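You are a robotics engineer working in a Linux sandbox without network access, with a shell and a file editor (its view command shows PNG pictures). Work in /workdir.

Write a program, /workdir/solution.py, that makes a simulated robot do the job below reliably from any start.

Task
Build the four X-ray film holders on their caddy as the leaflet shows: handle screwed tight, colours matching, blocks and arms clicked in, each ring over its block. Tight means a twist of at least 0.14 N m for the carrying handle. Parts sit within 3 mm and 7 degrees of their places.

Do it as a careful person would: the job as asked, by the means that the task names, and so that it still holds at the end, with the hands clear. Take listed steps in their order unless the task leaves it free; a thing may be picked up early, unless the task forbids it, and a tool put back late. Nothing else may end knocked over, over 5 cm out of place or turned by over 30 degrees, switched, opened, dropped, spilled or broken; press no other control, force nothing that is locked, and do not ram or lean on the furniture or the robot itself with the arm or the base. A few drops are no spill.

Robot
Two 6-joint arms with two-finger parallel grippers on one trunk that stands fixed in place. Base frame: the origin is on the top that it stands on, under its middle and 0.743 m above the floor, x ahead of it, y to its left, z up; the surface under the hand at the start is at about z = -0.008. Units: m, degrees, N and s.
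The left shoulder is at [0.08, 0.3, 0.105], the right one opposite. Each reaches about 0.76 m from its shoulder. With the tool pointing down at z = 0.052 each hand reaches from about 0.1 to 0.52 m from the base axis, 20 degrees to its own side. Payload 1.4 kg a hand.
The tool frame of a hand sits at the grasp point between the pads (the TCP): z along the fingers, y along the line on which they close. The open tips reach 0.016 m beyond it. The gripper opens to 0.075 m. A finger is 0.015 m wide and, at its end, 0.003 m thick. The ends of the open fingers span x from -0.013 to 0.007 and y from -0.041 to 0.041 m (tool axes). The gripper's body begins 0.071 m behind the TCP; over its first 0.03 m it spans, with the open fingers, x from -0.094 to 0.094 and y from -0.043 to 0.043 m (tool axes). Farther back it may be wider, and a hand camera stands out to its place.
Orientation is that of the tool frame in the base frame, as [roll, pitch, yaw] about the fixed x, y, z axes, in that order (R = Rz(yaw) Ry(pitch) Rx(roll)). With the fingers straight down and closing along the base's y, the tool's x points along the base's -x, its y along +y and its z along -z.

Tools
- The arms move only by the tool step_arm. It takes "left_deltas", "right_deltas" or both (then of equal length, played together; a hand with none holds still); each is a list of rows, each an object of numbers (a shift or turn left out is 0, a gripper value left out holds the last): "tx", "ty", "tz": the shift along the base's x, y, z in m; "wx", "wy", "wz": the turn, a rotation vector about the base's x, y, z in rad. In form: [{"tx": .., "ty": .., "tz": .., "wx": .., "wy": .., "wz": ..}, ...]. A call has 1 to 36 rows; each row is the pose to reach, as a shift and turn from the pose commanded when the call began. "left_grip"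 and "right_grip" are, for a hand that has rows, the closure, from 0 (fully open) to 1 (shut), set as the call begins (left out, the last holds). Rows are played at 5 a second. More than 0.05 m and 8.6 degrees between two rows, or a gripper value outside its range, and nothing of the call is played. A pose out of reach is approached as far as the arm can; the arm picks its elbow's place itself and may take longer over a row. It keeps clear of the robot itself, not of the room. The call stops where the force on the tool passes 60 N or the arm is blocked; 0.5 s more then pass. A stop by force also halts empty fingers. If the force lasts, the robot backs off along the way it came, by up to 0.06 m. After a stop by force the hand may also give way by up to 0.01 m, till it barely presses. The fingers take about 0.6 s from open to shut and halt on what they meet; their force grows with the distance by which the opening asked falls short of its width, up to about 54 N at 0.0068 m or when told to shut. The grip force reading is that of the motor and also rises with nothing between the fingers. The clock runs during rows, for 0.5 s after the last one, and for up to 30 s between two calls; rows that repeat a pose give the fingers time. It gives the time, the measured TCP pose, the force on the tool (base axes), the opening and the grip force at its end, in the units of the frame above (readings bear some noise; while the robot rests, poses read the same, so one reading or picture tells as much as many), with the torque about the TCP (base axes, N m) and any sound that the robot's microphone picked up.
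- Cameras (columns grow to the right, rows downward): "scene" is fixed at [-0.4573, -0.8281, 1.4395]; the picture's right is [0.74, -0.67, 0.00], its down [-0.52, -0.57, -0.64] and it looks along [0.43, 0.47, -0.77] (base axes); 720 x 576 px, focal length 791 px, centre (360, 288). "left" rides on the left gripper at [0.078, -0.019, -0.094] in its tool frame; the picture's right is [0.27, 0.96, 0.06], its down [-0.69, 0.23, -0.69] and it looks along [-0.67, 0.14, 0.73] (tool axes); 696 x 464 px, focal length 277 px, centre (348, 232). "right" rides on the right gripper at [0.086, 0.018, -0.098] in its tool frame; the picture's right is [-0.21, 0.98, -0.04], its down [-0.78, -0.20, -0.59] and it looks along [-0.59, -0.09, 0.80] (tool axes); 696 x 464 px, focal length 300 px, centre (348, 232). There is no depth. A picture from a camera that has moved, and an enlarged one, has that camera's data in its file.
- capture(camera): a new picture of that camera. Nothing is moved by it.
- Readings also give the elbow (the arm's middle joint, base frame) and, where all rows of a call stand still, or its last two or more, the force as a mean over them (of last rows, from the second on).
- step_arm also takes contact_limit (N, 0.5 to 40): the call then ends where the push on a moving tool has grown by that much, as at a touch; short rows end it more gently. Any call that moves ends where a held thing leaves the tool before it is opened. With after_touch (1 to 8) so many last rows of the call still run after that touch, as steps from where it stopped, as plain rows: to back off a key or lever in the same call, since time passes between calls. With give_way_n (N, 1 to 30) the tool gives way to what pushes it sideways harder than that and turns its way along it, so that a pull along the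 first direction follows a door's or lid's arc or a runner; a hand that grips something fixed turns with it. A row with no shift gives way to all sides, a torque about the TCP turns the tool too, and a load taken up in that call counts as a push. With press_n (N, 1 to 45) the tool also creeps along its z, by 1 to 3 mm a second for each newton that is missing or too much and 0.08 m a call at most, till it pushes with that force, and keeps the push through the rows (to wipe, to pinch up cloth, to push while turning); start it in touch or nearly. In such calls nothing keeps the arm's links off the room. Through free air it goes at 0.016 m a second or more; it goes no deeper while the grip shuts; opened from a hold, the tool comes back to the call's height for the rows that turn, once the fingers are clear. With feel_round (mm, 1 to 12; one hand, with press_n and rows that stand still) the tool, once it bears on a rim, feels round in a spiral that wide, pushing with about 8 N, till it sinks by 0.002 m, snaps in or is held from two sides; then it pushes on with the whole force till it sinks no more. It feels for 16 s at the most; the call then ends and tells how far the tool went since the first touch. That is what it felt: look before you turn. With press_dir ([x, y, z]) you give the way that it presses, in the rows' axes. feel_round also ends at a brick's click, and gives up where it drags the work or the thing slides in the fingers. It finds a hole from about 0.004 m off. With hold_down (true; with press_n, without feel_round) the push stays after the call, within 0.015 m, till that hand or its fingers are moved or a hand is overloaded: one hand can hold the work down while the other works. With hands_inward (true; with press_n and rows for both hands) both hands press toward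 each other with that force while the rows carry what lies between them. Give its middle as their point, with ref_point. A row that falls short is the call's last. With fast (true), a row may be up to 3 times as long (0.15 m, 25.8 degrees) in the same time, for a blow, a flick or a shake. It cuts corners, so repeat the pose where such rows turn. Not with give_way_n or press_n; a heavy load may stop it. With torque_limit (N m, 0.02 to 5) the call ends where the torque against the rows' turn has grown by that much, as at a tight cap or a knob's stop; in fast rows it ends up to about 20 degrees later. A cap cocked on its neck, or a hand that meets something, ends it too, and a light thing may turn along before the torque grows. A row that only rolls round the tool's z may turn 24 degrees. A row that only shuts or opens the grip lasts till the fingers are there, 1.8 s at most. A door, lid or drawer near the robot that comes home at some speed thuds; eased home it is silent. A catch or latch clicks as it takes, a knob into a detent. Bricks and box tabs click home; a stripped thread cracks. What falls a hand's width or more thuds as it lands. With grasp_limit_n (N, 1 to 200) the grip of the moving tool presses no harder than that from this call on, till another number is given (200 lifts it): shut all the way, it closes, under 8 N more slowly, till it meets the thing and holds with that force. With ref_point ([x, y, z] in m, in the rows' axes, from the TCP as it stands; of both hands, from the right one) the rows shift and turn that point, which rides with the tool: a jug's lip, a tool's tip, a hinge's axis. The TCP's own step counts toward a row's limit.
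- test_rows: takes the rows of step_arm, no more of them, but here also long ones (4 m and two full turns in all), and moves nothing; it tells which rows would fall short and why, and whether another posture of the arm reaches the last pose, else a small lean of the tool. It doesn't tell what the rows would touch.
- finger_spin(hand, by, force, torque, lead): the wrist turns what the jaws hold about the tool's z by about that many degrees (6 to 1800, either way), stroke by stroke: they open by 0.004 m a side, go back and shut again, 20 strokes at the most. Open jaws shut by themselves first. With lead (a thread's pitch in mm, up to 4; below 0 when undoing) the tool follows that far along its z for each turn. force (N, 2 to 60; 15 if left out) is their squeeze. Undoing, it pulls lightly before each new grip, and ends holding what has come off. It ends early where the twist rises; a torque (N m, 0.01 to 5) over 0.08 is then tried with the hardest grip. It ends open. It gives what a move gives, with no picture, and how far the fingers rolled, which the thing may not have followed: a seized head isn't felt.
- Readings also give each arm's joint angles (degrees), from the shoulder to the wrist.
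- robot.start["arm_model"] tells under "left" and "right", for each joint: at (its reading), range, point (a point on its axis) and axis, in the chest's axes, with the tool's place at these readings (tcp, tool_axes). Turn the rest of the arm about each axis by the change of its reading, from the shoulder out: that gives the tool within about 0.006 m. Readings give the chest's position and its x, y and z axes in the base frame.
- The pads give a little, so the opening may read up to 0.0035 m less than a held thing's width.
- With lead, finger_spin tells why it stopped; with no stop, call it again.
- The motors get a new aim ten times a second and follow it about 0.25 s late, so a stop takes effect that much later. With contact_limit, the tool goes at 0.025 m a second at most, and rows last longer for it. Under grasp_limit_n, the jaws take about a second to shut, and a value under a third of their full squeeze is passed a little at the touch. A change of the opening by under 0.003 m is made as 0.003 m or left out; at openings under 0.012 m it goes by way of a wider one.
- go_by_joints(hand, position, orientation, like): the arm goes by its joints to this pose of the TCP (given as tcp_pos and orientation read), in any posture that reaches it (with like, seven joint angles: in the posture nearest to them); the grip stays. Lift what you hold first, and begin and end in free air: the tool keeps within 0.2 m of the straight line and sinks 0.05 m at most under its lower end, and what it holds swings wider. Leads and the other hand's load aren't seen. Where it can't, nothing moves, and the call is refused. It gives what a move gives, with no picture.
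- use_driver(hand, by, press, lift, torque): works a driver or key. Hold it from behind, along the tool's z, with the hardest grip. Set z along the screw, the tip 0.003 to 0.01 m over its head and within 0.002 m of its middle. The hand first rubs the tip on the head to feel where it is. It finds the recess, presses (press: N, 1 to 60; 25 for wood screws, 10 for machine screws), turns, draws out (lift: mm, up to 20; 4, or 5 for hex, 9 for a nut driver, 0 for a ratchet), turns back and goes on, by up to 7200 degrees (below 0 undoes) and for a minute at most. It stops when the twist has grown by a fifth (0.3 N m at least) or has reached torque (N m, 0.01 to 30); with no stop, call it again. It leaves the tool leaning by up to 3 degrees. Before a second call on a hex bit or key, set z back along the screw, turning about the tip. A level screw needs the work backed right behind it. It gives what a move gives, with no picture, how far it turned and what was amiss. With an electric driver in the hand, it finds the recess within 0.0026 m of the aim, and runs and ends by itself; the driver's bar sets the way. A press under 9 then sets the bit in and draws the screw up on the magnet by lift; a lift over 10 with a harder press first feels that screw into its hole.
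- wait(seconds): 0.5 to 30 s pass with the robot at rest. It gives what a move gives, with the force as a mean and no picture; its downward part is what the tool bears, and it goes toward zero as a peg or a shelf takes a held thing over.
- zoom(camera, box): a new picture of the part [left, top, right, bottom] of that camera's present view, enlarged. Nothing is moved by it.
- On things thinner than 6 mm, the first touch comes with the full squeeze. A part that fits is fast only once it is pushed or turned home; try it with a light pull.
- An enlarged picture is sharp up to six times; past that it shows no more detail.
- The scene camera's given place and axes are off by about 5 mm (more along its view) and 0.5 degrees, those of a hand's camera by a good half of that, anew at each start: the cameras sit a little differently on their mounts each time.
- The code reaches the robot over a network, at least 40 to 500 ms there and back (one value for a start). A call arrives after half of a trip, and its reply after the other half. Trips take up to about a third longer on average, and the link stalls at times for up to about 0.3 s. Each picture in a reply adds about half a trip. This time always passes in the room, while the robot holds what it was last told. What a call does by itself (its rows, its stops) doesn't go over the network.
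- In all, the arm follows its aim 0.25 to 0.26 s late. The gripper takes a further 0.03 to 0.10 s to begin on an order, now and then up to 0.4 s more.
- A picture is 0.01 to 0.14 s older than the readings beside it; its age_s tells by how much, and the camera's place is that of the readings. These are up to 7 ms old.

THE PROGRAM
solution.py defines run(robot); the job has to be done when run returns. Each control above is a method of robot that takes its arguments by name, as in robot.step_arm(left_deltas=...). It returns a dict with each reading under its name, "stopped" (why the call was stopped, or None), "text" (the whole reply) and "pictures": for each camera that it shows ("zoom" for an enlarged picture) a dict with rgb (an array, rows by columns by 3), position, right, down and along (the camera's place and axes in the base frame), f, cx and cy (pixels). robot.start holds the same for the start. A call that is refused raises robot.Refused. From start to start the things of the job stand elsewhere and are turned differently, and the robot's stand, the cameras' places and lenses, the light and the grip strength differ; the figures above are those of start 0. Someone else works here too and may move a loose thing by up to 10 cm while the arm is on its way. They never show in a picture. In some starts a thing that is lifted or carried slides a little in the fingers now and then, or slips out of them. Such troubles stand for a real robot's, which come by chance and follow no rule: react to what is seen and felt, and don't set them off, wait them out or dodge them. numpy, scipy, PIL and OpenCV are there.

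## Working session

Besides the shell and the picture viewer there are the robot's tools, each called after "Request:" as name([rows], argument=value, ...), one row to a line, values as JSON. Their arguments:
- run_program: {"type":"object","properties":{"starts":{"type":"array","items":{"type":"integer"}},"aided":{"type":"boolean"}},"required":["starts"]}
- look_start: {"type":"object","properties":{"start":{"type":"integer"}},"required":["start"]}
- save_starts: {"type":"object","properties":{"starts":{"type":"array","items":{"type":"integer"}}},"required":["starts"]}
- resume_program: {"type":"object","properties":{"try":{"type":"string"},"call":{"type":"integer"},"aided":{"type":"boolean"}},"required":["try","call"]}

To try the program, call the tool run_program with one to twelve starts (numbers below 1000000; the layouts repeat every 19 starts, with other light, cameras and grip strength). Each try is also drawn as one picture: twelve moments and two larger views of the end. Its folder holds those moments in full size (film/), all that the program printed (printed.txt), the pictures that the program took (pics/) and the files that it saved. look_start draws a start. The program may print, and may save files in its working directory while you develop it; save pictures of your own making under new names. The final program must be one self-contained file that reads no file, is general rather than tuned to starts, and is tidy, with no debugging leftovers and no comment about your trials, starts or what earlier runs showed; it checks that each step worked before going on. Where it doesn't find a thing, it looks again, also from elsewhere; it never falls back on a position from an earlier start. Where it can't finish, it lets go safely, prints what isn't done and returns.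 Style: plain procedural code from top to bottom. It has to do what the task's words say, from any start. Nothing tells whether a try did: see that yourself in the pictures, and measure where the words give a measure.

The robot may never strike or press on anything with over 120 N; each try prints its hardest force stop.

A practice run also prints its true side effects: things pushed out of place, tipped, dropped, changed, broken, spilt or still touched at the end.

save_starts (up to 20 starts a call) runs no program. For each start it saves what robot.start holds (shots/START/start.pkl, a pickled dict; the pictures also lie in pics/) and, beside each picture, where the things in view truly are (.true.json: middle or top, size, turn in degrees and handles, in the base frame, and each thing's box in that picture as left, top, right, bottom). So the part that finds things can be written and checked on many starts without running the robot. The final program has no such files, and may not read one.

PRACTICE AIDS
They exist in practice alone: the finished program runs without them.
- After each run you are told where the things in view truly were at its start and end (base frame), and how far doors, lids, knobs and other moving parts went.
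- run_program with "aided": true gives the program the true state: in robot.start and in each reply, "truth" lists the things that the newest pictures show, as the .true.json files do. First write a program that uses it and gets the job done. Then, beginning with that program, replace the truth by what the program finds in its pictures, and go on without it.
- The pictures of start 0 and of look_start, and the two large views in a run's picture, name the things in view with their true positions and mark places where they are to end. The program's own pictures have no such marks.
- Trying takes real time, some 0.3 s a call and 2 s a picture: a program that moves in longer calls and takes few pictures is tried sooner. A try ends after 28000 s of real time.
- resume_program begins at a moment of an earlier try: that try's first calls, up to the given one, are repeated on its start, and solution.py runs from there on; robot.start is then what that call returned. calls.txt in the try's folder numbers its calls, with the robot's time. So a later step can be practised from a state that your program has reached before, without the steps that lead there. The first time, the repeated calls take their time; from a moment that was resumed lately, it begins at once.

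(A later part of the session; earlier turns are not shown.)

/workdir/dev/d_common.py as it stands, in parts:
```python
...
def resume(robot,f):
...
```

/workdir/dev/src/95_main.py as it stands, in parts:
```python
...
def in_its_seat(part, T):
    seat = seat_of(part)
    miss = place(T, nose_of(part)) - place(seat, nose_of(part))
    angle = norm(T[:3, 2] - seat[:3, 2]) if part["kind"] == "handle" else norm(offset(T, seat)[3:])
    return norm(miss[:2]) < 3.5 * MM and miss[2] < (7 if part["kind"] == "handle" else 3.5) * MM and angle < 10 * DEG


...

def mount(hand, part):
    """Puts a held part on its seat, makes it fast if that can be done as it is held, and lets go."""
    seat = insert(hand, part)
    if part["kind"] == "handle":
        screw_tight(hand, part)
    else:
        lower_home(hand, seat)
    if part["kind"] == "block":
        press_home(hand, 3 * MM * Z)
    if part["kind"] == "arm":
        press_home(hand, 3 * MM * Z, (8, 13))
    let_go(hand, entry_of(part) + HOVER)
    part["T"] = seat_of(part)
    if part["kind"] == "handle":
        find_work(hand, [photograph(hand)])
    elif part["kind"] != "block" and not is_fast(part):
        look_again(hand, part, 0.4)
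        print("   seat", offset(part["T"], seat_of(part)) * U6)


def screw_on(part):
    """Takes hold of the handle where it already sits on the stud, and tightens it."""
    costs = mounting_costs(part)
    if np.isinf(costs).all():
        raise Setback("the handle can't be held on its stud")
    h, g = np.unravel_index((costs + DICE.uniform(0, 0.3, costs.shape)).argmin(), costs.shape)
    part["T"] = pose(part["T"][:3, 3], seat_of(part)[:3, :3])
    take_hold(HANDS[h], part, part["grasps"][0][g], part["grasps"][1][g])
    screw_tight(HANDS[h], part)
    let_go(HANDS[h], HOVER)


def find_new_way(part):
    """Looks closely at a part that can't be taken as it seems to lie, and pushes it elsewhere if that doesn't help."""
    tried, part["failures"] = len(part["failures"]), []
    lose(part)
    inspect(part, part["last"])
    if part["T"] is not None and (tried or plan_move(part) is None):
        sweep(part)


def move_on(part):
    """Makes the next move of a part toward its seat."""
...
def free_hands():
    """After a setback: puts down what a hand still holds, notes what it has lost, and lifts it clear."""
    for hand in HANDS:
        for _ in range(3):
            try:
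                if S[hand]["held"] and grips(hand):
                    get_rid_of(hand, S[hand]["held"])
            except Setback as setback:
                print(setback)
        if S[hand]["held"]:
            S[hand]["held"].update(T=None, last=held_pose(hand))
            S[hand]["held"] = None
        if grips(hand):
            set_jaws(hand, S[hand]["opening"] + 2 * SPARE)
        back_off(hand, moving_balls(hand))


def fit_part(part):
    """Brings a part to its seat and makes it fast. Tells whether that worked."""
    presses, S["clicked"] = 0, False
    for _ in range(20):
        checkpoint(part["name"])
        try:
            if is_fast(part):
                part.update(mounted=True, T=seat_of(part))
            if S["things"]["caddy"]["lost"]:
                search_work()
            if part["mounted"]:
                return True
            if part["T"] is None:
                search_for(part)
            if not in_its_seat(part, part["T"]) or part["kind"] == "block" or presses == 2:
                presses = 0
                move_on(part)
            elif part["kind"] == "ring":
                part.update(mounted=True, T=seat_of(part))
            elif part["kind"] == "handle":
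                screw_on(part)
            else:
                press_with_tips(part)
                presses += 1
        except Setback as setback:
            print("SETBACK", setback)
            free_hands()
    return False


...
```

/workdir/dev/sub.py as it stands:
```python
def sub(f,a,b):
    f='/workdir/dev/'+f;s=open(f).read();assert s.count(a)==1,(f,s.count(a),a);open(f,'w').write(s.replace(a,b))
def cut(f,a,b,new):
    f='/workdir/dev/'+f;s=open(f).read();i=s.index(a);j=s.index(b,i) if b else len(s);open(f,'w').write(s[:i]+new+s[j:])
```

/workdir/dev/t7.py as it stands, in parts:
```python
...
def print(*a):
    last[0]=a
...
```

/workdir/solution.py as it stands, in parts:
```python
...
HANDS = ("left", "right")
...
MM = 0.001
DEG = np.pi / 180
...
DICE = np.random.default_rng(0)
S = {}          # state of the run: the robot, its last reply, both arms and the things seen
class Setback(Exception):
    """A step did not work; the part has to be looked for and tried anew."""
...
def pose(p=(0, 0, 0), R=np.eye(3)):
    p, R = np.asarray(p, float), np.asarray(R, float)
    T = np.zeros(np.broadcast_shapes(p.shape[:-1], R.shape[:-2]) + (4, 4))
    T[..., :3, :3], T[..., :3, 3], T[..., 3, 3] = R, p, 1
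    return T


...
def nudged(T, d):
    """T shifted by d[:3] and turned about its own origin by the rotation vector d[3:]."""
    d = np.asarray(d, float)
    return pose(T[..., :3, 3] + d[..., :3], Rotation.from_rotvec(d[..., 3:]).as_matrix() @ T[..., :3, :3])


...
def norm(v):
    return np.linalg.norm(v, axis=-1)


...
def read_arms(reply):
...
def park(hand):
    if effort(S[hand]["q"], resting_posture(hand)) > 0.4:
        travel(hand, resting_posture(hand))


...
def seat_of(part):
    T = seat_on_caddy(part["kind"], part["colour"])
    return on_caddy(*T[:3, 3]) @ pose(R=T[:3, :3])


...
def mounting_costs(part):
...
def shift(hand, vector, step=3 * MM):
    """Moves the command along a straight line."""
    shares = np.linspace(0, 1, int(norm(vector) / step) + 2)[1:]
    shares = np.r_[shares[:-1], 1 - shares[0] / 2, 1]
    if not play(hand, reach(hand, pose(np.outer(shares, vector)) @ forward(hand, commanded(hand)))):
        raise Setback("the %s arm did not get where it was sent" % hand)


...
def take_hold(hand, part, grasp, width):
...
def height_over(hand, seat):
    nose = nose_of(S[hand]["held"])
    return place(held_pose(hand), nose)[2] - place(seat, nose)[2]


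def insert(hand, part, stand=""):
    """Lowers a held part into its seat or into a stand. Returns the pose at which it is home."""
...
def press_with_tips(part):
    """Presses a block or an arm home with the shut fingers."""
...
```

Request:
run_program(starts=[300,301,302,303,304,305,306,307,308,309,310,311], aided=true)

```text
start 300: the program ran to its end; ended at 1308 s after 664 calls; force stops 0; side effects: none; picture: runs/046_start300/film.png
truly, at the start (base frame, m): blue aiming ring middle [0.326, -0.207, 0.011], turned 37.0 degrees; yellow aiming ring middle [0.438, 0.5, 0.011], turned -43.0 degrees; red aiming ring middle [0.236, 0.459, 0.011], turned 87.0 degrees; green aiming ring middle [0.218, -0.292, 0.008], turned 44.0 degrees; carrying handle middle [0.394, 0.292, 0.068], turned 86.0 degrees; blue bite block middle [0.265, 0.38, 0.015], turned 45.0 degrees; blue aiming arm middle [0.394, 0.325, 0.013], turned 115.0 degrees; yellow bite block middle [0.476, -0.295, 0.016], turned -22.0 degrees; yellow aiming arm middle [0.393, -0.14, 0.013], turned -156.0 degrees; red bite block middle [0.147, 0.192, 0.012], turned -120.0 degrees; red aiming arm middle [0.33, 0.329, 0.011], turned 18.0 degrees; green bite block middle [0.134, -0.082, 0.012], turned -5.0 degrees; green aiming arm middle [0.509, -0.146, 0.008], turned 179.0 degrees; holder caddy middle [0.357, 0.139, 0.016], turned -90.0 degrees; film holder work board middle [0.357, 0.112, 0.007], turned -90.0 degrees; leaflet middle [0.626, 0.126, 0.129], turned -90.0 degrees
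truly, at the end (base frame, m): blue aiming ring middle [0.402, 0.202, 0.103], turned 90.0 degrees; yellow aiming ring middle [0.403, 0.076, 0.103], turned -91.0 degrees; red aiming ring middle [0.311, 0.202, 0.103], turned 90.0 degrees; green aiming ring middle [0.311, 0.075, 0.103], turned -91.0 degrees; carrying handle middle [0.357, 0.139, 0.082], turned -19.0 degrees; blue bite block middle [0.402, 0.193, 0.033], turned -90.0 degrees; blue aiming arm middle [0.402, 0.219, 0.089], turned -90.0 degrees; yellow bite block middle [0.403, 0.085, 0.033], turned -90.0 degrees; yellow aiming arm middle [0.402, 0.059, 0.089], turned -91.0 degrees; red bite block middle [0.311, 0.192, 0.033], turned -90.0 degrees; red aiming arm middle [0.31, 0.219, 0.089], turned -90.0 degrees; green bite block middle [0.311, 0.085, 0.033], turned -91.0 degrees; green aiming arm middle [0.31, 0.058, 0.089], turned -91.0 degrees; holder caddy middle [0.357, 0.139, 0.016], turned -90.0 degrees; film holder work board middle [0.357, 0.112, 0.007], turned -90.0 degrees; leaflet middle [0.626, 0.126, 0.129], turned -90.0 degrees

start 301: the program ran to its end; ended at 1478 s after 703 calls; force stops 0; side effects: none; picture: runs/046_start301/film.png
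truly, at the start (base frame, m): blue aiming ring middle [0.495, 0.268, 0.005], turned 135.0 degrees; yellow aiming ring middle [0.386, -0.473, 0.003], turned -174.0 degrees; red aiming ring middle [0.234, 0.313, 0.006], turned -47.0 degrees; green aiming ring middle [0.132, -0.464, -0.002], turned 13.0 degrees; carrying handle middle [0.396, 0.086, 0.062], turned 59.0 degrees; blue bite block middle [0.082, 0.07, 0.002], turned 162.0 degrees; blue aiming arm middle [0.333, 0.271, 0.006], turned -5.0 degrees; yellow bite block middle [0.291, -0.38, 0.014], turned -109.0 degrees; yellow aiming arm middle [0.405, -0.389, 0.004], turned -75.0 degrees; red bite block middle [0.2, 0.222, 0.014], turned -124.0 degrees; red aiming arm middle [0.405, 0.306, 0.003], turned 55.0 degrees; green aiming arm middle [0.235, -0.416, 0.006], turned 62.0 degrees; film holder work board middle [0.303, -0.065, 0.002], turned -97.0 degrees; leaflet middle [0.571, -0.082, 0.124], turned -97.0 degrees; holder caddy middle [0.307, -0.039, 0.011], turned -97.0 degrees; goods tray middle [0.261, -0.406, -0.12], turned -101.0 degrees
truly, at the end (base frame, m): blue aiming ring middle [0.359, 0.017, 0.096], turned 83.0 degrees; yellow aiming ring middle [0.344, -0.106, 0.096], turned -97.0 degrees; red aiming ring middle [0.27, 0.028, 0.096], turned 83.0 degrees; green aiming ring middle [0.255, -0.096, 0.096], turned -97.0 degrees; carrying handle middle [0.307, -0.039, 0.075], turned 38.0 degrees; blue bite block middle [0.358, 0.008, 0.028], turned -97.0 degrees; blue aiming arm middle [0.361, 0.034, 0.082], turned -97.0 degrees; yellow bite block middle [0.345, -0.097, 0.028], turned -97.0 degrees; yellow aiming arm middle [0.342, -0.123, 0.082], turned -97.0 degrees; red bite block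 middle [0.268, 0.018, 0.028], turned -97.0 degrees; red aiming arm middle [0.272, 0.044, 0.082], turned -97.0 degrees; green bite block middle [0.256, -0.086, 0.028], turned -97.0 degrees; green aiming arm middle [0.253, -0.112, 0.082], turned -97.0 degrees; leaflet middle [0.571, -0.082, 0.124], turned -97.0 degrees; goods tray middle [0.261, -0.406, -0.12], turned -101.0 degrees; film holder work board middle [0.303, -0.066, 0.002], turned -97.0 degrees

start 302: the program ran to its end; ended at 1329 s after 695 calls; force stops 0; side effects: none; picture: runs/046_start302/film.png
truly, at the start (base frame, m): blue aiming ring middle [0.397, 0.539, 0.006], turned 28.0 degrees; yellow aiming ring middle [0.296, -0.178, 0.01], turned -131.0 degrees; red aiming ring middle [0.228, 0.534, 0.008], turned 115.0 degrees; green aiming ring middle [0.227, -0.234, 0.01], turned 80.0 degrees; carrying handle middle [0.381, 0.288, 0.065], turned 168.0 degrees; blue bite block middle [0.18, 0.307, 0.011], turned -67.0 degrees; blue aiming arm middle [0.471, 0.431, 0.008], turned -16.0 degrees; yellow bite block middle [0.473, -0.136, 0.018], turned -61.0 degrees; yellow aiming arm middle [0.482, -0.229, 0.008], turned 164.0 degrees; red bite block middle [0.246, 0.397, 0.019], turned 32.0 degrees; red aiming arm middle [0.318, 0.44, 0.011], turned 178.0 degrees; green bite block middle [0.171, 0.005, 0.015], turned -72.0 degrees; green aiming arm middle [0.398, -0.205, 0.011], turned -165.0 degrees; holder caddy middle [0.329, 0.164, 0.016], turned -90.0 degrees; film holder work board middle [0.329, 0.138, 0.007], turned -90.0 degrees; leaflet middle [0.59, 0.143, 0.129], turned -91.0 degrees
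truly, at the end (base frame, m): blue aiming ring middle [0.374, 0.222, 0.098], turned 89.0 degrees; yellow aiming ring middle [0.372, 0.101, 0.098], turned -92.0 degrees; red aiming ring middle [0.287, 0.223, 0.098], turned 88.0 degrees; green aiming ring middle [0.284, 0.102, 0.098], turned -90.0 degrees; carrying handle middle [0.329, 0.162, 0.078], turned 38.0 degrees; blue bite block middle [0.374, 0.212, 0.032], turned -91.0 degrees; blue aiming arm middle [0.374, 0.238, 0.085], turned -91.0 degrees; yellow bite block middle [0.372, 0.11, 0.032], turned -91.0 degrees; yellow aiming arm middle [0.372, 0.085, 0.085], turned -92.0 degrees; red bite block middle [0.286, 0.214, 0.032], turned -92.0 degrees; red aiming arm middle [0.287, 0.239, 0.085], turned -92.0 degrees; green bite block middle [0.285, 0.111, 0.032], turned -91.0 degrees; green aiming arm middle [0.285, 0.086, 0.085], turned -90.0 degrees; holder caddy middle [0.329, 0.162, 0.016], turned -91.0 degrees; film holder work board middle [0.329, 0.138, 0.007], turned -90.0 degrees; leaflet middle [0.59, 0.143, 0.129], turned -91.0 degrees

start 303: the program ran to its end; ended at 1460 s after 698 calls; force stops 0; side effects: none; picture: runs/046_start303/film.png
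truly, at the start (base frame, m): blue aiming ring middle [0.507, 0.315, 0.006], turned -92.0 degrees; yellow aiming ring middle [0.284, -0.301, 0.006], turned -103.0 degrees; red aiming ring middle [0.281, 0.366, 0.003], turned 114.0 degrees; green aiming ring middle [0.377, -0.383, 0.006], turned 159.0 degrees; carrying handle middle [0.444, 0.129, 0.061], turned -50.0 degrees; blue aiming arm middle [0.534, 0.214, 0.002], turned 67.0 degrees; yellow bite block middle [0.327, -0.193, 0.014], turned 143.0 degrees; yellow aiming arm middle [0.516, -0.351, -0.002], turned 131.0 degrees; red bite block middle [0.207, 0.095, 0.007], turned 167.0 degrees; red aiming arm middle [0.363, 0.172, 0.006], turned -2.0 degrees; green bite block middle [0.148, -0.227, 0.007], turned -84.0 degrees; green aiming arm middle [0.41, -0.254, 0.006], turned -27.0 degrees; film holder work board middle [0.363, -0.037, 0.002], turned -93.0 degrees; holder caddy middle [0.364, -0.01, 0.011], turned -93.0 degrees; leaflet middle [0.63, -0.059, 0.124], turned -94.0 degrees
truly, at the end (base frame, m): blue aiming ring middle [0.414, 0.048, 0.095], turned 86.0 degrees; yellow aiming ring middle [0.406, -0.074, 0.095], turned -94.0 degrees; red aiming ring middle [0.326, 0.054, 0.095], turned 86.0 degrees; green aiming ring middle [0.318, -0.068, 0.095], turned -95.0 degrees; carrying handle middle [0.366, -0.01, 0.074], turned 141.0 degrees; blue bite block middle [0.414, 0.039, 0.027], turned -94.0 degrees; blue aiming arm middle [0.415, 0.064, 0.081], turned -94.0 degrees; yellow bite block middle [0.406, -0.065, 0.027], turned -94.0 degrees; yellow aiming arm middle [0.404, -0.09, 0.081], turned -94.0 degrees; red bite block middle [0.325, 0.045, 0.027], turned -94.0 degrees; red aiming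 arm middle [0.327, 0.07, 0.081], turned -94.0 degrees; green bite block middle [0.318, -0.058, 0.027], turned -94.0 degrees; green aiming arm middle [0.316, -0.084, 0.081], turned -95.0 degrees

start 304: the program ran to its end; ended at 1722 s after 826 calls; force stops 0; side effects: none; picture: runs/046_start304/film.png
truly, at the start (base frame, m): blue aiming ring middle [0.439, 0.355, 0.007], turned -138.0 degrees; yellow aiming ring middle [0.406, -0.342, 0.007], turned 7.0 degrees; red aiming ring middle [0.178, 0.389, 0.004], turned 93.0 degrees; green aiming ring middle [0.274, -0.374, 0.006], turned -88.0 degrees; carrying handle middle [0.375, 0.196, 0.064], turned 35.0 degrees; blue bite block middle [0.17, 0.296, 0.004], turned 153.0 degrees; blue aiming arm middle [0.472, 0.262, 0.004], turned 174.0 degrees; yellow bite block middle [0.319, -0.224, 0.015], turned -146.0 degrees; yellow aiming arm middle [0.488, -0.373, 0.004], turned 81.0 degrees; red bite block middle [0.27, 0.284, 0.015], turned 26.0 degrees; red aiming arm middle [0.331, 0.423, 0.003], turned -143.0 degrees; green bite block middle [0.075, -0.144, 0.008], turned 168.0 degrees; green aiming arm middle [0.498, -0.241, 0.004], turned -178.0 degrees; holder caddy middle [0.341, 0.046, 0.013], turned -89.0 degrees; film holder work board middle [0.341, 0.019, 0.003], turned -89.0 degrees; leaflet middle [0.605, 0.036, 0.125], turned -88.0 degrees
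truly, at the end (base frame, m): blue aiming ring middle [0.385, 0.11, 0.098], turned 91.0 degrees; red aiming ring middle [0.294, 0.108, 0.098], turned 92.0 degrees; green aiming ring middle [0.297, -0.018, 0.098], turned -89.0 degrees; carrying handle middle [0.341, 0.046, 0.078], turned 166.0 degrees; blue bite block middle [0.385, 0.1, 0.029], turned -89.0 degrees; blue aiming arm middle [0.385, 0.127, 0.084], turned -89.0 degrees; yellow bite block middle [0.387, -0.006, 0.029], turned -90.0 degrees; yellow aiming arm middle [0.388, -0.033, 0.084], turned -89.0 degrees; red bite block middle [0.294, 0.098, 0.029], turned -89.0 degrees; red aiming arm middle [0.294, 0.125, 0.084], turned -88.0 degrees; green bite block middle [0.296, -0.008, 0.029], turned -89.0 degrees; green aiming arm middle [0.297, -0.035, 0.084], turned -89.0 degrees; holder caddy middle [0.341, 0.046, 0.013], turned -89.0 degrees

start 305: the program ran to its end; ended at 1701 s after 805 calls; force stops 0; side effects: none; picture: runs/046_start305/film.png
truly, at the start (base frame, m): blue aiming ring middle [0.518, 0.293, 0.005], turned 174.0 degrees; yellow aiming ring middle [0.371, -0.449, 0.001], turned -174.0 degrees; red aiming ring middle [0.151, -0.4, 0.002], turned -175.0 degrees; green aiming ring middle [0.281, 0.299, 0.005], turned 164.0 degrees; carrying handle middle [0.402, 0.107, 0.06], turned -148.0 degrees; blue bite block middle [0.172, 0.091, 0.002], turned 39.0 degrees; blue aiming arm middle [0.351, 0.206, 0.005], turned -1.0 degrees; yellow bite block middle [0.475, -0.383, 0.006], turned 75.0 degrees; yellow aiming arm middle [0.379, -0.367, 0.005], turned 32.0 degrees; red bite block middle [0.161, 0.182, 0.006], turned 176.0 degrees; red aiming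 arm middle [0.455, 0.218, 0.005], turned -11.0 degrees; green bite block middle [0.215, -0.211, 0.013], turned -102.0 degrees; green aiming arm middle [0.308, -0.184, 0.005], turned -126.0 degrees; leaflet middle [0.603, -0.112, 0.124], turned -99.0 degrees; film holder work board middle [0.348, -0.042, 0.002], turned -97.0 degrees; holder caddy middle [0.351, -0.016, 0.011], turned -97.0 degrees
truly, at the end (base frame, m): blue aiming ring middle [0.401, 0.039, 0.093], turned 83.0 degrees; yellow aiming ring middle [0.386, -0.082, 0.093], turned -98.0 degrees; red aiming ring middle [0.315, 0.05, 0.093], turned 83.0 degrees; green aiming ring middle [0.299, -0.07, 0.093], turned -98.0 degrees; carrying handle middle [0.35, -0.016, 0.073], turned -137.0 degrees; blue bite block middle [0.4, 0.029, 0.026], turned -98.0 degrees; blue aiming arm middle [0.404, 0.055, 0.08], turned -97.0 degrees; yellow bite block middle [0.387, -0.072, 0.026], turned -98.0 degrees; yellow aiming arm middle [0.383, -0.098, 0.08], turned -98.0 degrees; red bite block middle [0.313, 0.041, 0.026], turned -98.0 degrees; red aiming arm middle [0.317, 0.066, 0.08], turned -97.0 degrees; green bite block middle [0.3, -0.061, 0.026], turned -98.0 degrees; green aiming arm middle [0.297, -0.086, 0.08], turned -98.0 degrees; leaflet middle [0.603, -0.112, 0.124], turned -99.0 degrees

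start 306: the program ran to its end; ended at 1236 s after 647 calls; force stops 0; side effects: none; picture: runs/046_start306/film.png
truly, at the start (base frame, m): blue aiming ring middle [0.237, -0.21, 0.012], turned -98.0 degrees; yellow aiming ring middle [0.432, -0.303, 0.011], turned 109.0 degrees; red aiming ring middle [0.163, 0.38, 0.004], turned 6.0 degrees; green aiming ring middle [0.337, 0.458, 0.012], turned -91.0 degrees; carrying handle middle [0.4, 0.267, 0.071], turned -7.0 degrees; blue bite block middle [0.29, 0.404, 0.017], turned -40.0 degrees; blue aiming arm middle [0.347, -0.233, 0.013], turned -134.0 degrees; yellow bite block middle [0.425, -0.226, 0.021], turned -116.0 degrees; yellow aiming arm middle [0.322, 0.327, 0.013], turned -165.0 degrees; red bite block middle [0.18, 0.171, 0.017], turned -36.0 degrees; red aiming arm middle [0.513, 0.4, 0.01], turned -16.0 degrees; green bite block middle [0.161, -0.034, 0.013], turned 25.0 degrees; green aiming arm middle [0.518, -0.171, 0.008], turned 149.0 degrees; holder caddy middle [0.356, 0.134, 0.018], turned -91.0 degrees; film holder work board middle [0.356, 0.106, 0.009], turned -91.0 degrees; leaflet middle [0.611, 0.101, 0.13], turned -91.0 degrees
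truly, at the end (base frame, m): blue aiming ring middle [0.405, 0.198, 0.106], turned 89.0 degrees; yellow aiming ring middle [0.403, 0.068, 0.106], turned -92.0 degrees; red aiming ring middle [0.311, 0.199, 0.106], turned 89.0 degrees; green aiming ring middle [0.309, 0.07, 0.108], turned -91.0 degrees; carrying handle middle [0.357, 0.134, 0.085], turned 169.0 degrees; blue bite block middle [0.404, 0.188, 0.035], turned -91.0 degrees; blue aiming arm middle [0.405, 0.215, 0.092], turned -91.0 degrees; yellow bite block middle [0.403, 0.078, 0.035], turned -92.0 degrees; yellow aiming arm middle [0.402, 0.051, 0.092], turned -92.0 degrees; red bite block middle [0.311, 0.189, 0.035], turned -91.0 degrees; red aiming arm middle [0.311, 0.216, 0.092], turned -91.0 degrees; green bite block middle [0.309, 0.08, 0.035], turned -91.0 degrees; green aiming arm middle [0.309, 0.053, 0.092], turned -91.0 degrees; holder caddy middle [0.357, 0.134, 0.018], turned -91.0 degrees; film holder work board middle [0.356, 0.106, 0.009], turned -91.0 degrees; leaflet middle [0.611, 0.101, 0.13], turned -91.0 degrees

start 307: the program ran to its end; ended at 1528 s after 714 calls; force stops 0; side effects: none; picture: runs/046_start307/film.png
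truly, at the start (base frame, m): blue aiming ring middle [0.351, 0.321, 0.007], turned -96.0 degrees; yellow aiming ring middle [0.399, -0.394, 0.007], turned 78.0 degrees; red aiming ring middle [0.132, 0.17, -0.001], turned 21.0 degrees; green aiming ring middle [0.251, -0.444, 0.004], turned -169.0 degrees; carrying handle middle [0.448, 0.112, 0.064], turned -46.0 degrees; blue bite block middle [0.167, 0.264, 0.004], turned -126.0 degrees; blue aiming arm middle [0.537, 0.319, 0.004], turned 68.0 degrees; yellow bite block middle [0.322, -0.289, 0.016], turned 144.0 degrees; yellow aiming arm middle [0.481, -0.338, 0.006], turned -29.0 degrees; red bite block middle [0.243, -0.275, 0.016], turned 90.0 degrees; red aiming arm middle [0.417, 0.239, 0.007], turned -106.0 degrees; green bite block middle [0.24, 0.07, 0.016], turned -166.0 degrees; green aiming arm middle [0.367, -0.295, 0.006], turned 117.0 degrees; film holder work board middle [0.36, -0.045, 0.004], turned -95.0 degrees; holder caddy middle [0.362, -0.018, 0.013], turned -95.0 degrees; leaflet middle [0.613, -0.069, 0.125], turned -95.0 degrees
truly, at the end (base frame, m): blue aiming ring middle [0.414, 0.04, 0.098], turned 86.0 degrees; yellow aiming ring middle [0.403, -0.085, 0.098], turned -96.0 degrees; red aiming ring middle [0.323, 0.048, 0.098], turned 85.0 degrees; green aiming ring middle [0.313, -0.077, 0.098], turned -95.0 degrees; blue bite block middle [0.413, 0.03, 0.029], turned -95.0 degrees; blue aiming arm middle [0.415, 0.057, 0.084], turned -94.0 degrees; yellow aiming arm middle [0.401, -0.102, 0.084], turned -96.0 degrees; red bite block middle [0.323, 0.038, 0.029], turned -96.0 degrees; red aiming arm middle [0.325, 0.065, 0.084], turned -95.0 degrees; green aiming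 arm middle [0.311, -0.094, 0.084], turned -95.0 degrees

start 308: the program ran to its end; ended at 1202 s after 599 calls; force stops 0; side effects: none; picture: runs/046_start308/film.png
truly, at the start (base frame, m): blue aiming ring middle [0.36, 0.414, 0.008], turned 128.0 degrees; yellow aiming ring middle [0.382, -0.32, 0.008], turned -168.0 degrees; red aiming ring middle [0.159, 0.411, 0.006], turned -95.0 degrees; green aiming ring middle [0.263, -0.248, 0.008], turned -37.0 degrees; carrying handle middle [0.379, 0.218, 0.065], turned -30.0 degrees; blue bite block middle [0.186, 0.332, 0.013], turned 55.0 degrees; blue aiming arm middle [0.445, 0.28, 0.008], turned -172.0 degrees; yellow bite block middle [0.493, -0.227, 0.014], turned 115.0 degrees; yellow aiming arm middle [0.444, -0.162, 0.008], turned -4.0 degrees; red bite block middle [0.249, 0.431, 0.017], turned 147.0 degrees; red aiming arm middle [0.462, 0.367, 0.008], turned 43.0 degrees; green bite block middle [0.164, -0.185, 0.013], turned 128.0 degrees; green aiming arm middle [0.273, -0.138, 0.008], turned -22.0 degrees; holder caddy middle [0.323, 0.084, 0.014], turned -89.0 degrees; film holder work board middle [0.324, 0.058, 0.005], turned -89.0 degrees; leaflet middle [0.593, 0.07, 0.126], turned -90.0 degrees
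truly, at the end (base frame, m): blue aiming ring middle [0.367, 0.148, 0.099], turned 91.0 degrees; yellow aiming ring middle [0.37, 0.023, 0.099], turned -89.0 degrees; red aiming ring middle [0.277, 0.146, 0.099], turned 92.0 degrees; green aiming ring middle [0.28, 0.021, 0.099], turned -88.0 degrees; carrying handle middle [0.323, 0.084, 0.078], turned -133.0 degrees; blue bite block middle [0.367, 0.138, 0.03], turned -89.0 degrees; blue aiming arm middle [0.367, 0.164, 0.085], turned -89.0 degrees; yellow bite block middle [0.37, 0.032, 0.03], turned -88.0 degrees; yellow aiming arm middle [0.37, 0.006, 0.085], turned -89.0 degrees; red bite block middle [0.277, 0.136, 0.03], turned -88.0 degrees; red aiming arm middle [0.276, 0.162, 0.085], turned -88.0 degrees; green bite block middle [0.279, 0.03, 0.03], turned -88.0 degrees; green aiming arm middle [0.28, 0.004, 0.085], turned -88.0 degrees; holder caddy middle [0.323, 0.084, 0.014], turned -89.0 degrees; leaflet middle [0.593, 0.07, 0.126], turned -90.0 degrees; film holder work board middle [0.324, 0.058, 0.005], turned -89.0 degrees

start 309: the program ran to its end; ended at 1367 s after 684 calls; force stops 0; side effects: none; picture: runs/046_start309/film.png
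truly, at the start (base frame, m): blue aiming ring middle [0.374, 0.466, 0.005], turned 58.0 degrees; yellow aiming ring middle [0.403, -0.318, 0.005], turned -104.0 degrees; red aiming ring middle [0.173, 0.41, 0.005], turned 7.0 degrees; green aiming ring middle [0.241, -0.365, 0.002], turned 109.0 degrees; carrying handle middle [0.36, 0.23, 0.064], turned -149.0 degrees; blue bite block middle [0.191, 0.467, 0.008], turned 88.0 degrees; blue aiming arm middle [0.406, 0.343, 0.005], turned -153.0 degrees; yellow bite block middle [0.183, -0.113, 0.014], turned 42.0 degrees; yellow aiming arm middle [0.439, -0.197, 0.005], turned -35.0 degrees; red bite block middle [0.123, 0.117, 0.011], turned -75.0 degrees; red aiming arm middle [0.248, 0.231, 0.005], turned -98.0 degrees; green bite block middle [0.28, -0.13, 0.014], turned 47.0 degrees; green aiming arm middle [0.279, -0.049, 0.005], turned -122.0 degrees; holder caddy middle [0.29, 0.094, 0.011], turned -86.0 degrees; leaflet middle [0.546, 0.085, 0.123], turned -86.0 degrees; film holder work board middle [0.292, 0.067, 0.002], turned -86.0 degrees
truly, at the end (base frame, m): blue aiming ring middle [0.336, 0.163, 0.099], turned 92.0 degrees; yellow aiming ring middle [0.339, 0.034, 0.099], turned -89.0 degrees; red aiming ring middle [0.242, 0.161, 0.099], turned 91.0 degrees; green aiming ring middle [0.245, 0.032, 0.099], turned -89.0 degrees; carrying handle middle [0.291, 0.098, 0.078], turned -110.0 degrees; blue bite block middle [0.336, 0.153, 0.028], turned -88.0 degrees; blue aiming arm middle [0.335, 0.18, 0.085], turned -88.0 degrees; yellow bite block middle [0.338, 0.044, 0.028], turned -89.0 degrees; yellow aiming arm middle [0.339, 0.017, 0.085], turned -89.0 degrees; red bite block middle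 [0.243, 0.151, 0.028], turned -89.0 degrees; red aiming arm middle [0.242, 0.178, 0.085], turned -89.0 degrees; green bite block middle [0.245, 0.042, 0.028], turned -89.0 degrees; green aiming arm middle [0.246, 0.015, 0.085], turned -89.0 degrees; leaflet middle [0.546, 0.085, 0.123], turned -86.0 degrees; holder caddy middle [0.291, 0.098, 0.011], turned -89.0 degrees; film holder work board middle [0.292, 0.067, 0.002], turned -86.0 degrees

start 310: the program ran to its end; ended at 1531 s after 708 calls; force stops 0; side effects: none; picture: runs/046_start310/film.png
truly, at the start (base frame, m): blue aiming ring middle [0.364, 0.456, 0.003], turned 76.0 degrees; yellow aiming ring middle [0.376, -0.275, 0.006], turned -50.0 degrees; red aiming ring middle [0.209, 0.442, 0.003], turned -63.0 degrees; green aiming ring middle [0.23, -0.305, 0.006], turned 140.0 degrees; carrying handle middle [0.375, 0.205, 0.062], turned 155.0 degrees; blue bite block middle [0.183, 0.336, 0.01], turned 44.0 degrees; blue aiming arm middle [0.273, 0.42, 0.002], turned -134.0 degrees; yellow bite block middle [0.525, -0.211, 0.011], turned -118.0 degrees; yellow aiming arm middle [0.368, -0.349, -0.002], turned -117.0 degrees; red bite block middle [0.188, 0.15, 0.013], turned -43.0 degrees; red aiming arm middle [0.292, 0.254, 0.006], turned 129.0 degrees; green bite block middle [0.133, -0.133, 0.007], turned 10.0 degrees; green aiming arm middle [0.502, -0.354, -0.002], turned 78.0 degrees; holder caddy middle [0.344, 0.071, 0.011], turned -86.0 degrees; film holder work board middle [0.346, 0.044, 0.002], turned -86.0 degrees; leaflet middle [0.608, 0.048, 0.124], turned -85.0 degrees
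truly, at the end (base frame, m): blue aiming ring middle [0.385, 0.136, 0.096], turned 94.0 degrees; yellow aiming ring middle [0.393, 0.012, 0.096], turned -87.0 degrees; red aiming ring middle [0.295, 0.13, 0.096], turned 93.0 degrees; green aiming ring middle [0.304, 0.006, 0.096], turned -86.0 degrees; carrying handle middle [0.344, 0.071, 0.076], turned 81.0 degrees; blue bite block middle [0.385, 0.126, 0.028], turned -86.0 degrees; blue aiming arm middle [0.384, 0.152, 0.082], turned -86.0 degrees; yellow bite block middle [0.392, 0.021, 0.028], turned -86.0 degrees; yellow aiming arm middle [0.394, -0.005, 0.082], turned -87.0 degrees; red bite block middle [0.296, 0.12, 0.028], turned -86.0 degrees; red aiming arm middle [0.294, 0.146, 0.082], turned -87.0 degrees; green bite block middle [0.303, 0.016, 0.028], turned -87.0 degrees; green aiming arm middle [0.304, -0.01, 0.082], turned -86.0 degrees; holder caddy middle [0.344, 0.071, 0.011], turned -86.0 degrees

start 311: the program ran to its end; ended at 1343 s after 730 calls; force stops 0; side effects: none; picture: runs/046_start311/film.png
truly, at the start (base frame, m): blue aiming ring middle [0.316, 0.385, 0.003], turned 4.0 degrees; yellow aiming ring middle [0.276, 0.271, 0.006], turned -24.0 degrees; red aiming ring middle [0.423, -0.376, 0.006], turned -73.0 degrees; green aiming ring middle [0.228, -0.423, 0.003], turned -38.0 degrees; carrying handle middle [0.387, 0.147, 0.063], turned -118.0 degrees; blue bite block middle [0.196, 0.324, 0.007], turned -36.0 degrees; blue aiming arm middle [0.394, 0.389, 0.002], turned 146.0 degrees; yellow bite block middle [0.304, -0.283, 0.015], turned -9.0 degrees; yellow aiming arm middle [0.343, -0.298, 0.006], turned 175.0 degrees; red aiming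 arm middle [0.31, 0.17, 0.006], turned 18.0 degrees; green bite block middle [0.229, -0.198, 0.015], turned -73.0 degrees; green aiming arm middle [0.311, -0.149, 0.006], turned -95.0 degrees; film holder work board middle [0.346, -0.021, 0.002], turned -92.0 degrees; holder caddy middle [0.347, 0.006, 0.012], turned -92.0 degrees; leaflet middle [0.605, -0.044, 0.124], turned -91.0 degrees
truly, at the end (base frame, m): blue aiming ring middle [0.394, 0.068, 0.098], turned 89.0 degrees; yellow aiming ring middle [0.39, -0.058, 0.098], turned -91.0 degrees; red aiming ring middle [0.303, 0.07, 0.098], turned 88.0 degrees; green aiming ring middle [0.299, -0.056, 0.098], turned -92.0 degrees; carrying handle middle [0.347, 0.006, 0.077], turned -71.0 degrees; blue bite block middle [0.394, 0.058, 0.028], turned -91.0 degrees; blue aiming arm middle [0.394, 0.085, 0.084], turned -91.0 degrees; yellow bite block middle [0.391, -0.048, 0.028], turned -92.0 degrees; yellow aiming arm middle [0.39, -0.075, 0.084], turned -91.0 degrees; red bite block middle [0.302, 0.061, 0.028], turned -92.0 degrees; red aiming arm middle [0.303, 0.087, 0.084], turned -92.0 degrees; green aiming arm middle [0.299, -0.073, 0.084], turned -92.0 degrees
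```

```bash
cd /workdir/dev && cp /tmp/final_040.py ../solution.py; ./chk 046; ./sb 046 | grep -v -E "screwed tight|'stopped in row"
```

```text
046_start300 snaps 8 plans 25 setbacks 3 last: 1377 1262 639 begin red ring
046_start301 snaps 8 plans 26 setbacks 3 last: 1518 1423 677 begin red ring
046_start302 snaps 8 plans 26 setbacks 1 last: 1432 1286 670 begin red ring
046_start303 snaps 8 plans 22 setbacks 0 last: 1521 1402 670 begin red ring
046_start304 snaps 8 plans 29 setbacks 6 last: 1769 1665 798 begin red ring
046_start305 snaps 8 plans 25 setbacks 1 last: 1608 1591 756 begin red ring
046_start306 snaps 8 plans 22 setbacks 2 last: 1307 1191 622 begin red ring
046_start307 snaps 8 plans 26 setbacks 4 last: 1566 1477 688 begin red ring
046_start308 snaps 8 plans 22 setbacks 2 last: 1326 1144 571 begin red ring
046_start309 snaps 8 plans 23 setbacks 3 last: 1455 1315 656 begin red ring
046_start310 snaps 8 plans 23 setbacks 2 last: 1543 1479 686 begin red ring
046_start311 snaps 8 plans 23 setbacks 2 last: 1450 1292 703 begin red ring
# 046_start300 1416 1305 663 
 tight 1140 0.55 @134
 S:yellow arm lies otherwise than it did @277
 S:blue arm lies otherwise than it did @334
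 S:there is no room for hand at green arm @395
# 046_start301 1569 1474 702 
 S:handle lies otherwise than it did @98
 tight 1110 0.55 @172
 S:green block lies otherwise than it did @180
 S:blue block lies otherwise than it did @312
# 046_start302 1469 1327 694 
 tight 1440 0.51 @138
 S:blue block lies otherwise than it did @290
# 046_start303 1575 1455 697 
 tight 1538 0.6 @167
# 046_start304 1815 1718 825 
 tight 1530 0.44 @195
 S:blue block lies otherwise than it did @313
 S:yellow arm lies otherwise than it did @360
 S:right arm can't reach that far @409
 S:yellow arm lies otherwise than it did @419
 S:there is no room for hand at green arm @620
 S:green arm lies otherwise than it did @631
# 046_start305 1690 1696 804 
 missing ['red ring'] @103
 tight 1545 0.64 @263
 S:blue block lies otherwise than it did @382
# 046_start306 1346 1234 646 
 S:handle lies otherwise than it did @105
 tight 1433 0.59 @170
 S:yellow arm lies otherwise than it did @282
# 046_start307 1608 1524 713 
 tight 1185 0.59 @167
 S:blue block lies otherwise than it did @284
 S:green arm lies otherwise than it did @445
 S:there is no room for hand at green arm @498
 S:green arm lies otherwise than it did @510
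# 046_start308 1378 1198 598 
 tight 1237 0.53 @125
 S:blue ring lies otherwise than it did @521,523
# 046_start309 1503 1364 683 
 tight 1328 0.57 @157
 S:red block is not where it was @187
 S:blue block lies otherwise than it did @282
 S:there is no room for hand at red ring @659
# 046_start310 1588 1526 707 
 tight 1057 0.66 @142
 S:yellow arm did not go in @365
 S:yellow arm lies otherwise than it did @375
# 046_start311 1499 1338 729 
 missing ['blue arm', 'blue ring'] @117
 tight 1462 0.59 @200
 S:blue block lies otherwise than it did @319
 S:yellow arm lies otherwise than it did @346
```

```bash
cd /workdir/dev && awk '/begin green ring/,/begin red ring/' ../runs/046_start306/log.txt | cut -c10-130 | tail -14; grep -n "no room" -B4 -A6 ../runs/046_start309/log.txt | cut -c14-140; python3 - <<'EOF'
import glob,re,numpy as np
Z=[]
for f in sorted(glob.glob('/workdir/runs/04[36]*/log.txt')+glob.glob('/workdir/runs/037*/log.txt')):
    cur='';low=None
    for l in open(f):
        if 'begin' in l: cur=l.split('begin')[1].strip()
        if ' low ' in l: low=l
        if ' seat [' in l and 'ring' in cur:
            v=np.array(re.search(r'\[(.*)\]',l)[1].split(),float);w=np.array(re.search(r'\[(.*?)\]',low)[1].split(),float);Z.append((v[2],f.split('/')[3],cur,v,w[2],low.split('] ')[1].strip()))
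z=np.array([a[0] for a in Z]);print(len(z),z.mean(),z.std())
for a in sorted(Z,key=lambda a:-a[0])[:6]: print(a[1:])
print()
for a in sorted(Z,key=lambda a:-a[4])[:6]: print(a[1:])
EOF
ls ../runs/046_start306
```

```text
 609    miss [ 0.6  -0.85 45.55] [0.43 0.35 0.47]
 610    line [-0.08  1.09 -1.86] [-0.52 -0.56  0.21 -0.34  0.51  0.47] [ 1.14  1.   -5.53  4.54 -1.71 -1.66]
 611    line [ 0.08 -0.32  0.06] [-0.45 -0.53  0.3  -0.28  0.45  0.6 ] [ 1.14  1.   -5.53  4.54 -1.71 -1.66]
 613    hand [-0.02  0.04  0.01 -0.05  0.02 -0.11] 0.95 6
 613    work [ 0.17  0.07 -0.26  0.08 -0.02  0.  ] 0.82
 613    miss [-0.09 -0.38 48.82] [-0.04 -0.12  0.18]
 614    in [ 0.04 -0.4  29.39  0.37 -0.26  0.02] [2.5, -2.1, 1.5]
 616    low [-0.18 -0.53  1.55 -0.07 -0.72 -0.18] [3.4, -2.5, 3.7]
 617    low [-0.11 -0.47  1.51 -0.22 -0.99 -0.2 ] [3.6, -2.9, 4.5]
 618    low [-0.   -0.46  1.26 -0.65 -1.41 -0.24] [2.4, -2.9, 5.7]
 622   fit ['green ring'] 0.97 0.00 [308.6   31.66 103.15] up [0.06 0.03 1.  ]
 622    seat [ 0.15 -0.56  2.8  -3.29 -1.57  0.38]
 622 The green ring rests on its collar.
 622   begin red ring
 656   begin red ring
 656   plan left w14 lean -7>-8 SEAT [0.0 1.7|0.0 0.4]
 659   fit ['red ring'] 0.95 0.00 [204.6  414.72  -2.82] up [-0.03  0.01  1.  ]
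 659    seen [-2.55 -1.98 -3.01 -0.2   2.25  0.21] open 23.3 22.7
 659 SETBACK there is no room for the hand at the red ring
 659   plan left w14 lean -1>-0 SEAT [0.9 1.4|0.8 0.4]
 661   fit ['red ring'] 0.96 0.00 [206.02 414.09  -1.98] up [-0.01  0.    1.  ]
 661    seen [ 0.91 -0.49  1.48 -0.42 -1.52 -0.25] open 23.3 22.7
 662    line [-0.93 -0.14  0.17] [-0.7   0.58  0.49 -0.69  0.68 -0.8 ] [ 1.01 -1.6  -3.33  4.93 -1.7   1.61]
 663    down [-1.5  -0.3   6.1  -0.05 -0.17 -0.21]
 664    down [-1.28 -0.22  1.87 -0.14 -0.14 -0.12]
140 0.6490714285714286 0.6612692302670367
('046_start306', 'green ring', array([ 0.15, -0.56,  2.8 , -3.29, -1.57,  0.38]), np.float64(1.26), '[2.4, -2.9, 5.7]')
('037_start24', 'yellow ring', array([ 0.28, -0.26,  2.13, -3.19, -0.09, -0.51]), np.float64(0.55), '[2.7, 1.8, 4.3]')
('043_start24', 'green ring', array([-0.08,  0.65,  2.05, -3.07, -0.14, -0.92]), np.float64(1.03), '[1.9, 1.1, 1.5]')
('037_start24', 'green ring', array([-0.36,  0.43,  1.72, -3.21, -0.21, -0.26]), np.float64(0.77), '[2.6, 3.2, 3.0]')
('046_start309', 'yellow ring', array([ 0.11, -0.43,  1.6 , -2.74,  0.01, -0.66]), np.float64(0.49), '[3.5, 3.2, 1.9]')
('046_start304', 'blue ring', array([-0.09,  0.52,  1.52,  2.88,  0.1 ,  0.46]), np.float64(0.4), '[4.7, 0.6, 3.5]')

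('043_start12', 'yellow ring', array([-0.81,  0.61,  0.76, -2.73,  0.11,  0.04]), np.float64(1.59), '[3.1, 1.4, 7.6]')
('043_start1', 'yellow ring', array([-0.8 ,  0.13,  1.26, -2.79,  0.37, -0.42]), np.float64(1.56), '[3.1, 1.1, 7.0]')
('037_start202', 'yellow ring', array([-2.01, -0.27,  0.73, -2.78,  0.1 , -2.07]), np.float64(1.47), '[4.2, 2.2, 3.0]')
('046_start301', 'red ring', array([ 0.15,  0.91,  0.71,  1.66, -1.5 , -0.07]), np.float64(1.47), '[0.1, -0.4, 2.7]')
('046_start301', 'yellow ring', array([ 0.18,  0.42,  0.63, -2.8 ,  0.36, -0.01]), np.float64(1.46), '[3.6, 0.9, 4.8]')
('043_start8', 'green ring', array([-0.86,  0.09,  1.16, -2.79, -0.34, -0.9 ]), np.float64(1.32), '[1.0, -2.6, 3.8]')
S_0103_handle.pkl
S_0103_stock.pkl
S_0105_handle.pkl
S_0174_green_block.pkl
S_0174_handle.pkl
S_0196_green_block.pkl
S_0196_red_block.pkl
S_0218_red_block.pkl
S_0218_yellow_block.pkl
S_0242_blue_block.pkl
S_0242_yellow_block.pkl
S_0258_blue_block.pkl
S_0279_blue_block.pkl
S_0279_yellow_arm.pkl
S_0282_yellow_arm.pkl
S_0297_yellow_arm.pkl
S_0323_yellow_arm.pkl
S_0334_blue_arm.pkl
S_0334_yellow_arm.pkl
S_0356_blue_arm.pkl
S_0381_blue_arm.pkl
S_0394_blue_arm.pkl
S_0394_green_arm.pkl
S_0411_green_arm.pkl
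S_0433_green_arm.pkl
S_0458_green_arm.pkl
S_0468_green_arm.pkl
S_0468_red_arm.pkl
S_0488_red_arm.pkl
S_0511_red_arm.pkl
S_0522_red_arm.pkl
S_0522_yellow_ring.pkl
S_0552_blue_ring.pkl
S_0552_yellow_ring.pkl
S_0566_blue_ring.pkl
S_0593_blue_ring.pkl
S_0593_green_ring.pkl
S_0622_green_ring.pkl
S_0622_red_ring.pkl
S_0646_red_ring.pkl
calls.txt
cams.pkl
film
film.png
log.txt
ov
pics
printed.txt
rec.pkl
solution.py
texts.txt
```

View /workdir/runs/046_start304/film.png

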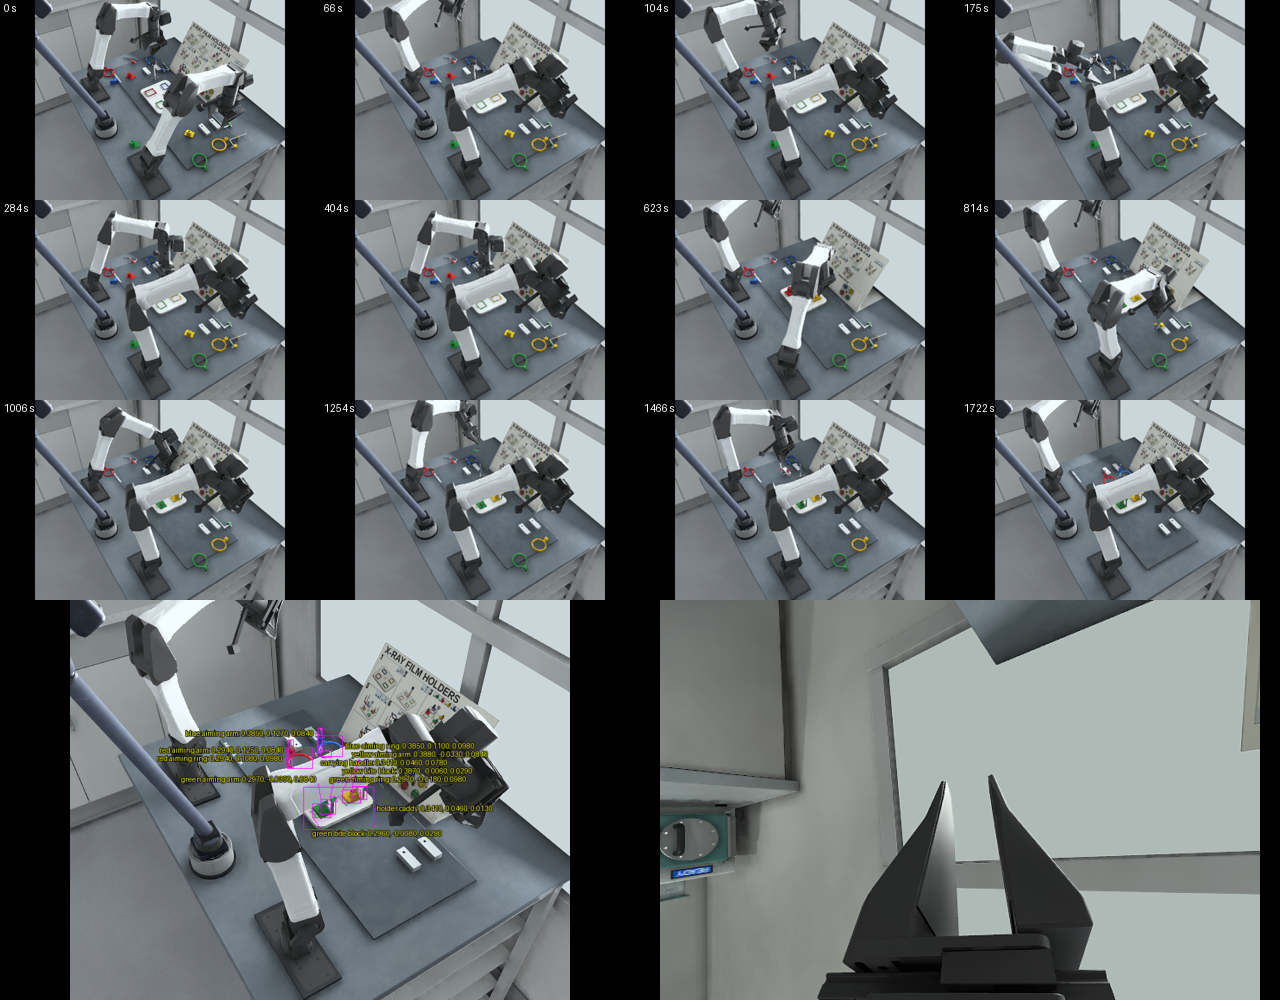

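```bash
cd /workdir/dev; md5sum ../solution.py; grep -n "def mount\b\|def mount(\|def screw_on\|def grip_again\|def bring_home" src/*.py; awk '/begin yellow ring/,/begin blue ring/' ../runs/046_start304/log.txt | grep seat; grep -h "all the way in" ../runs/0[34]*/log.txt | cut -c15- | sort | uniq -c; grep -n "def nose_of" -A4 src/*.py; python3 - <<'EOF'
from sub import *
s=open('src/95_main.py').read()
if 'def grip_again' not in s:
    sub('src/95_main.py','''    return norm(miss[:2]) < 3.5 * MM and miss[2] < (7 if part["kind"] == "handle" else 3.5) * MM and angle < 10 * DEG
''','''    highest = {"handle": 7, "ring": 30}.get(part["kind"], 3.5) * MM
    return norm(miss[:2]) < 3.5 * MM and miss[2] < highest and angle < 10 * DEG
''')
    sub('src/95_main.py','''def mount(hand, part):
    """Puts a held part on its seat, makes it fast if that can be done as it is held, and lets go."""
    seat = insert(hand, part)
''','''def bring_home(hand, part, seat):
    """Takes a held part the rest of the way into its seat, makes it fast if that can be done as it is held, and lets go."""
''')
    cut('src/95_main.py','def screw_on(part):','def find_new_way(part):','''def grip_again(part):
    """Takes hold of the handle on its stud, or of a ring that has stuck on its rod, and brings it home."""
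    costs = mounting_costs(part)
    if np.isinf(costs).all():
        raise Setback("the %s can't be held at its seat" % part["name"])
    h, g = np.unravel_index((costs + DICE.uniform(0, 0.3, costs.shape)).argmin(), costs.shape)
    part["T"] = pose(part["T"][:3, 3], seat_of(part)[:3, :3])
    take_hold(HANDS[h], part, part["grasps"][0][g], part["grasps"][1][g])
    bring_home(HANDS[h], part, seat_of(part))


''')
    sub('src/95_main.py','        mount(hand, part)\n','        bring_home(hand, part, insert(hand, part))\n')
    cut('src/95_main.py','''            if not in_its_seat(part, part["T"]) or''','''        except Setback as setback:
            print("SETBACK"''','''            seated, height = in_its_seat(part, part["T"]), (part["T"] - seat_of(part))[2, 3]
            if seated and part["kind"] == "ring" and height < (3.2 if presses else 2.4) * MM:
                part.update(mounted=True, T=seat_of(part))
            elif not seated or part["kind"] == "block" or presses == 2:
                presses = 0
                move_on(part)
            elif part["kind"] == "arm":
                press_with_tips(part)
                presses += 1
            else:
                grip_again(part)
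                presses += 1
''')
EOF
sed -n '/^def fit_part/,/^def build/p' src/95_main.py
cat > d_ring.py <<'EOF'
def main(robot):
    resume(robot,'046_start306/S_0622_green*');read_arms(robot.start)
    p=S['things']['green ring'];p['mounted']=False;p['T']=nudged(seat_of(p),np.array([0.15,-0.56,2.8,-3.29,-1.57,0.38])/U6)
    print(fit_part(p))
    p=S['things']['red ring'];global lower_home;keep=lower_home
    def once(hand,seat):
        global lower_home
        lower_home=keep;shift(hand,-(height_over(hand,seat)-.018)*Z)
    lower_home=once
    print(fit_part(p))
    for h in HANDS: park(h)
EOF
./mk d_ring.py
```

```text
8d4a65e0bc03cb628752d61346db811a  ../solution.py
src/95_main.py:41:def mount(hand, part):
src/95_main.py:61:def screw_on(part):
1684 1571 749    seat [ 0.35 -0.87  0.02 -3.01 -0.39 -0.38]
      2 SETBACK the blue ring did not go all the way in
      1 SETBACK the green ring did not go all the way in
src/80_plan.py:34:def nose_of(part):
src/80_plan.py-35-    """The point of a part that meets its seat first."""
src/80_plan.py-36-    return -Z * (part["kind"] == "arm") * PEG * S["scale"] * MM
src/80_plan.py-37-
src/80_plan.py-38-
def fit_part(part):
    """Brings a part to its seat and makes it fast. Tells whether that worked."""
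    presses, S["clicked"] = 0, False
    for _ in range(20):
        checkpoint(part["name"])
        try:
            if is_fast(part):
                part.update(mounted=True, T=seat_of(part))
            if S["things"]["caddy"]["lost"]:
                search_work()
            if part["mounted"]:
                return True
            if part["T"] is None:
                search_for(part)
            seated, height = in_its_seat(part, part["T"]), (part["T"] - seat_of(part))[2, 3]
            if seated and part["kind"] == "ring" and height < (3.2 if presses else 2.4) * MM:
                part.update(mounted=True, T=seat_of(part))
            elif not seated or part["kind"] == "block" or presses == 2:
                presses = 0
                move_on(part)
            elif part["kind"] == "arm":
                press_with_tips(part)
                presses += 1
            else:
                grip_again(part)
                presses += 1
        except Setback as setback:
            print("SETBACK", setback)
            free_hands()
    return False


def build():
```

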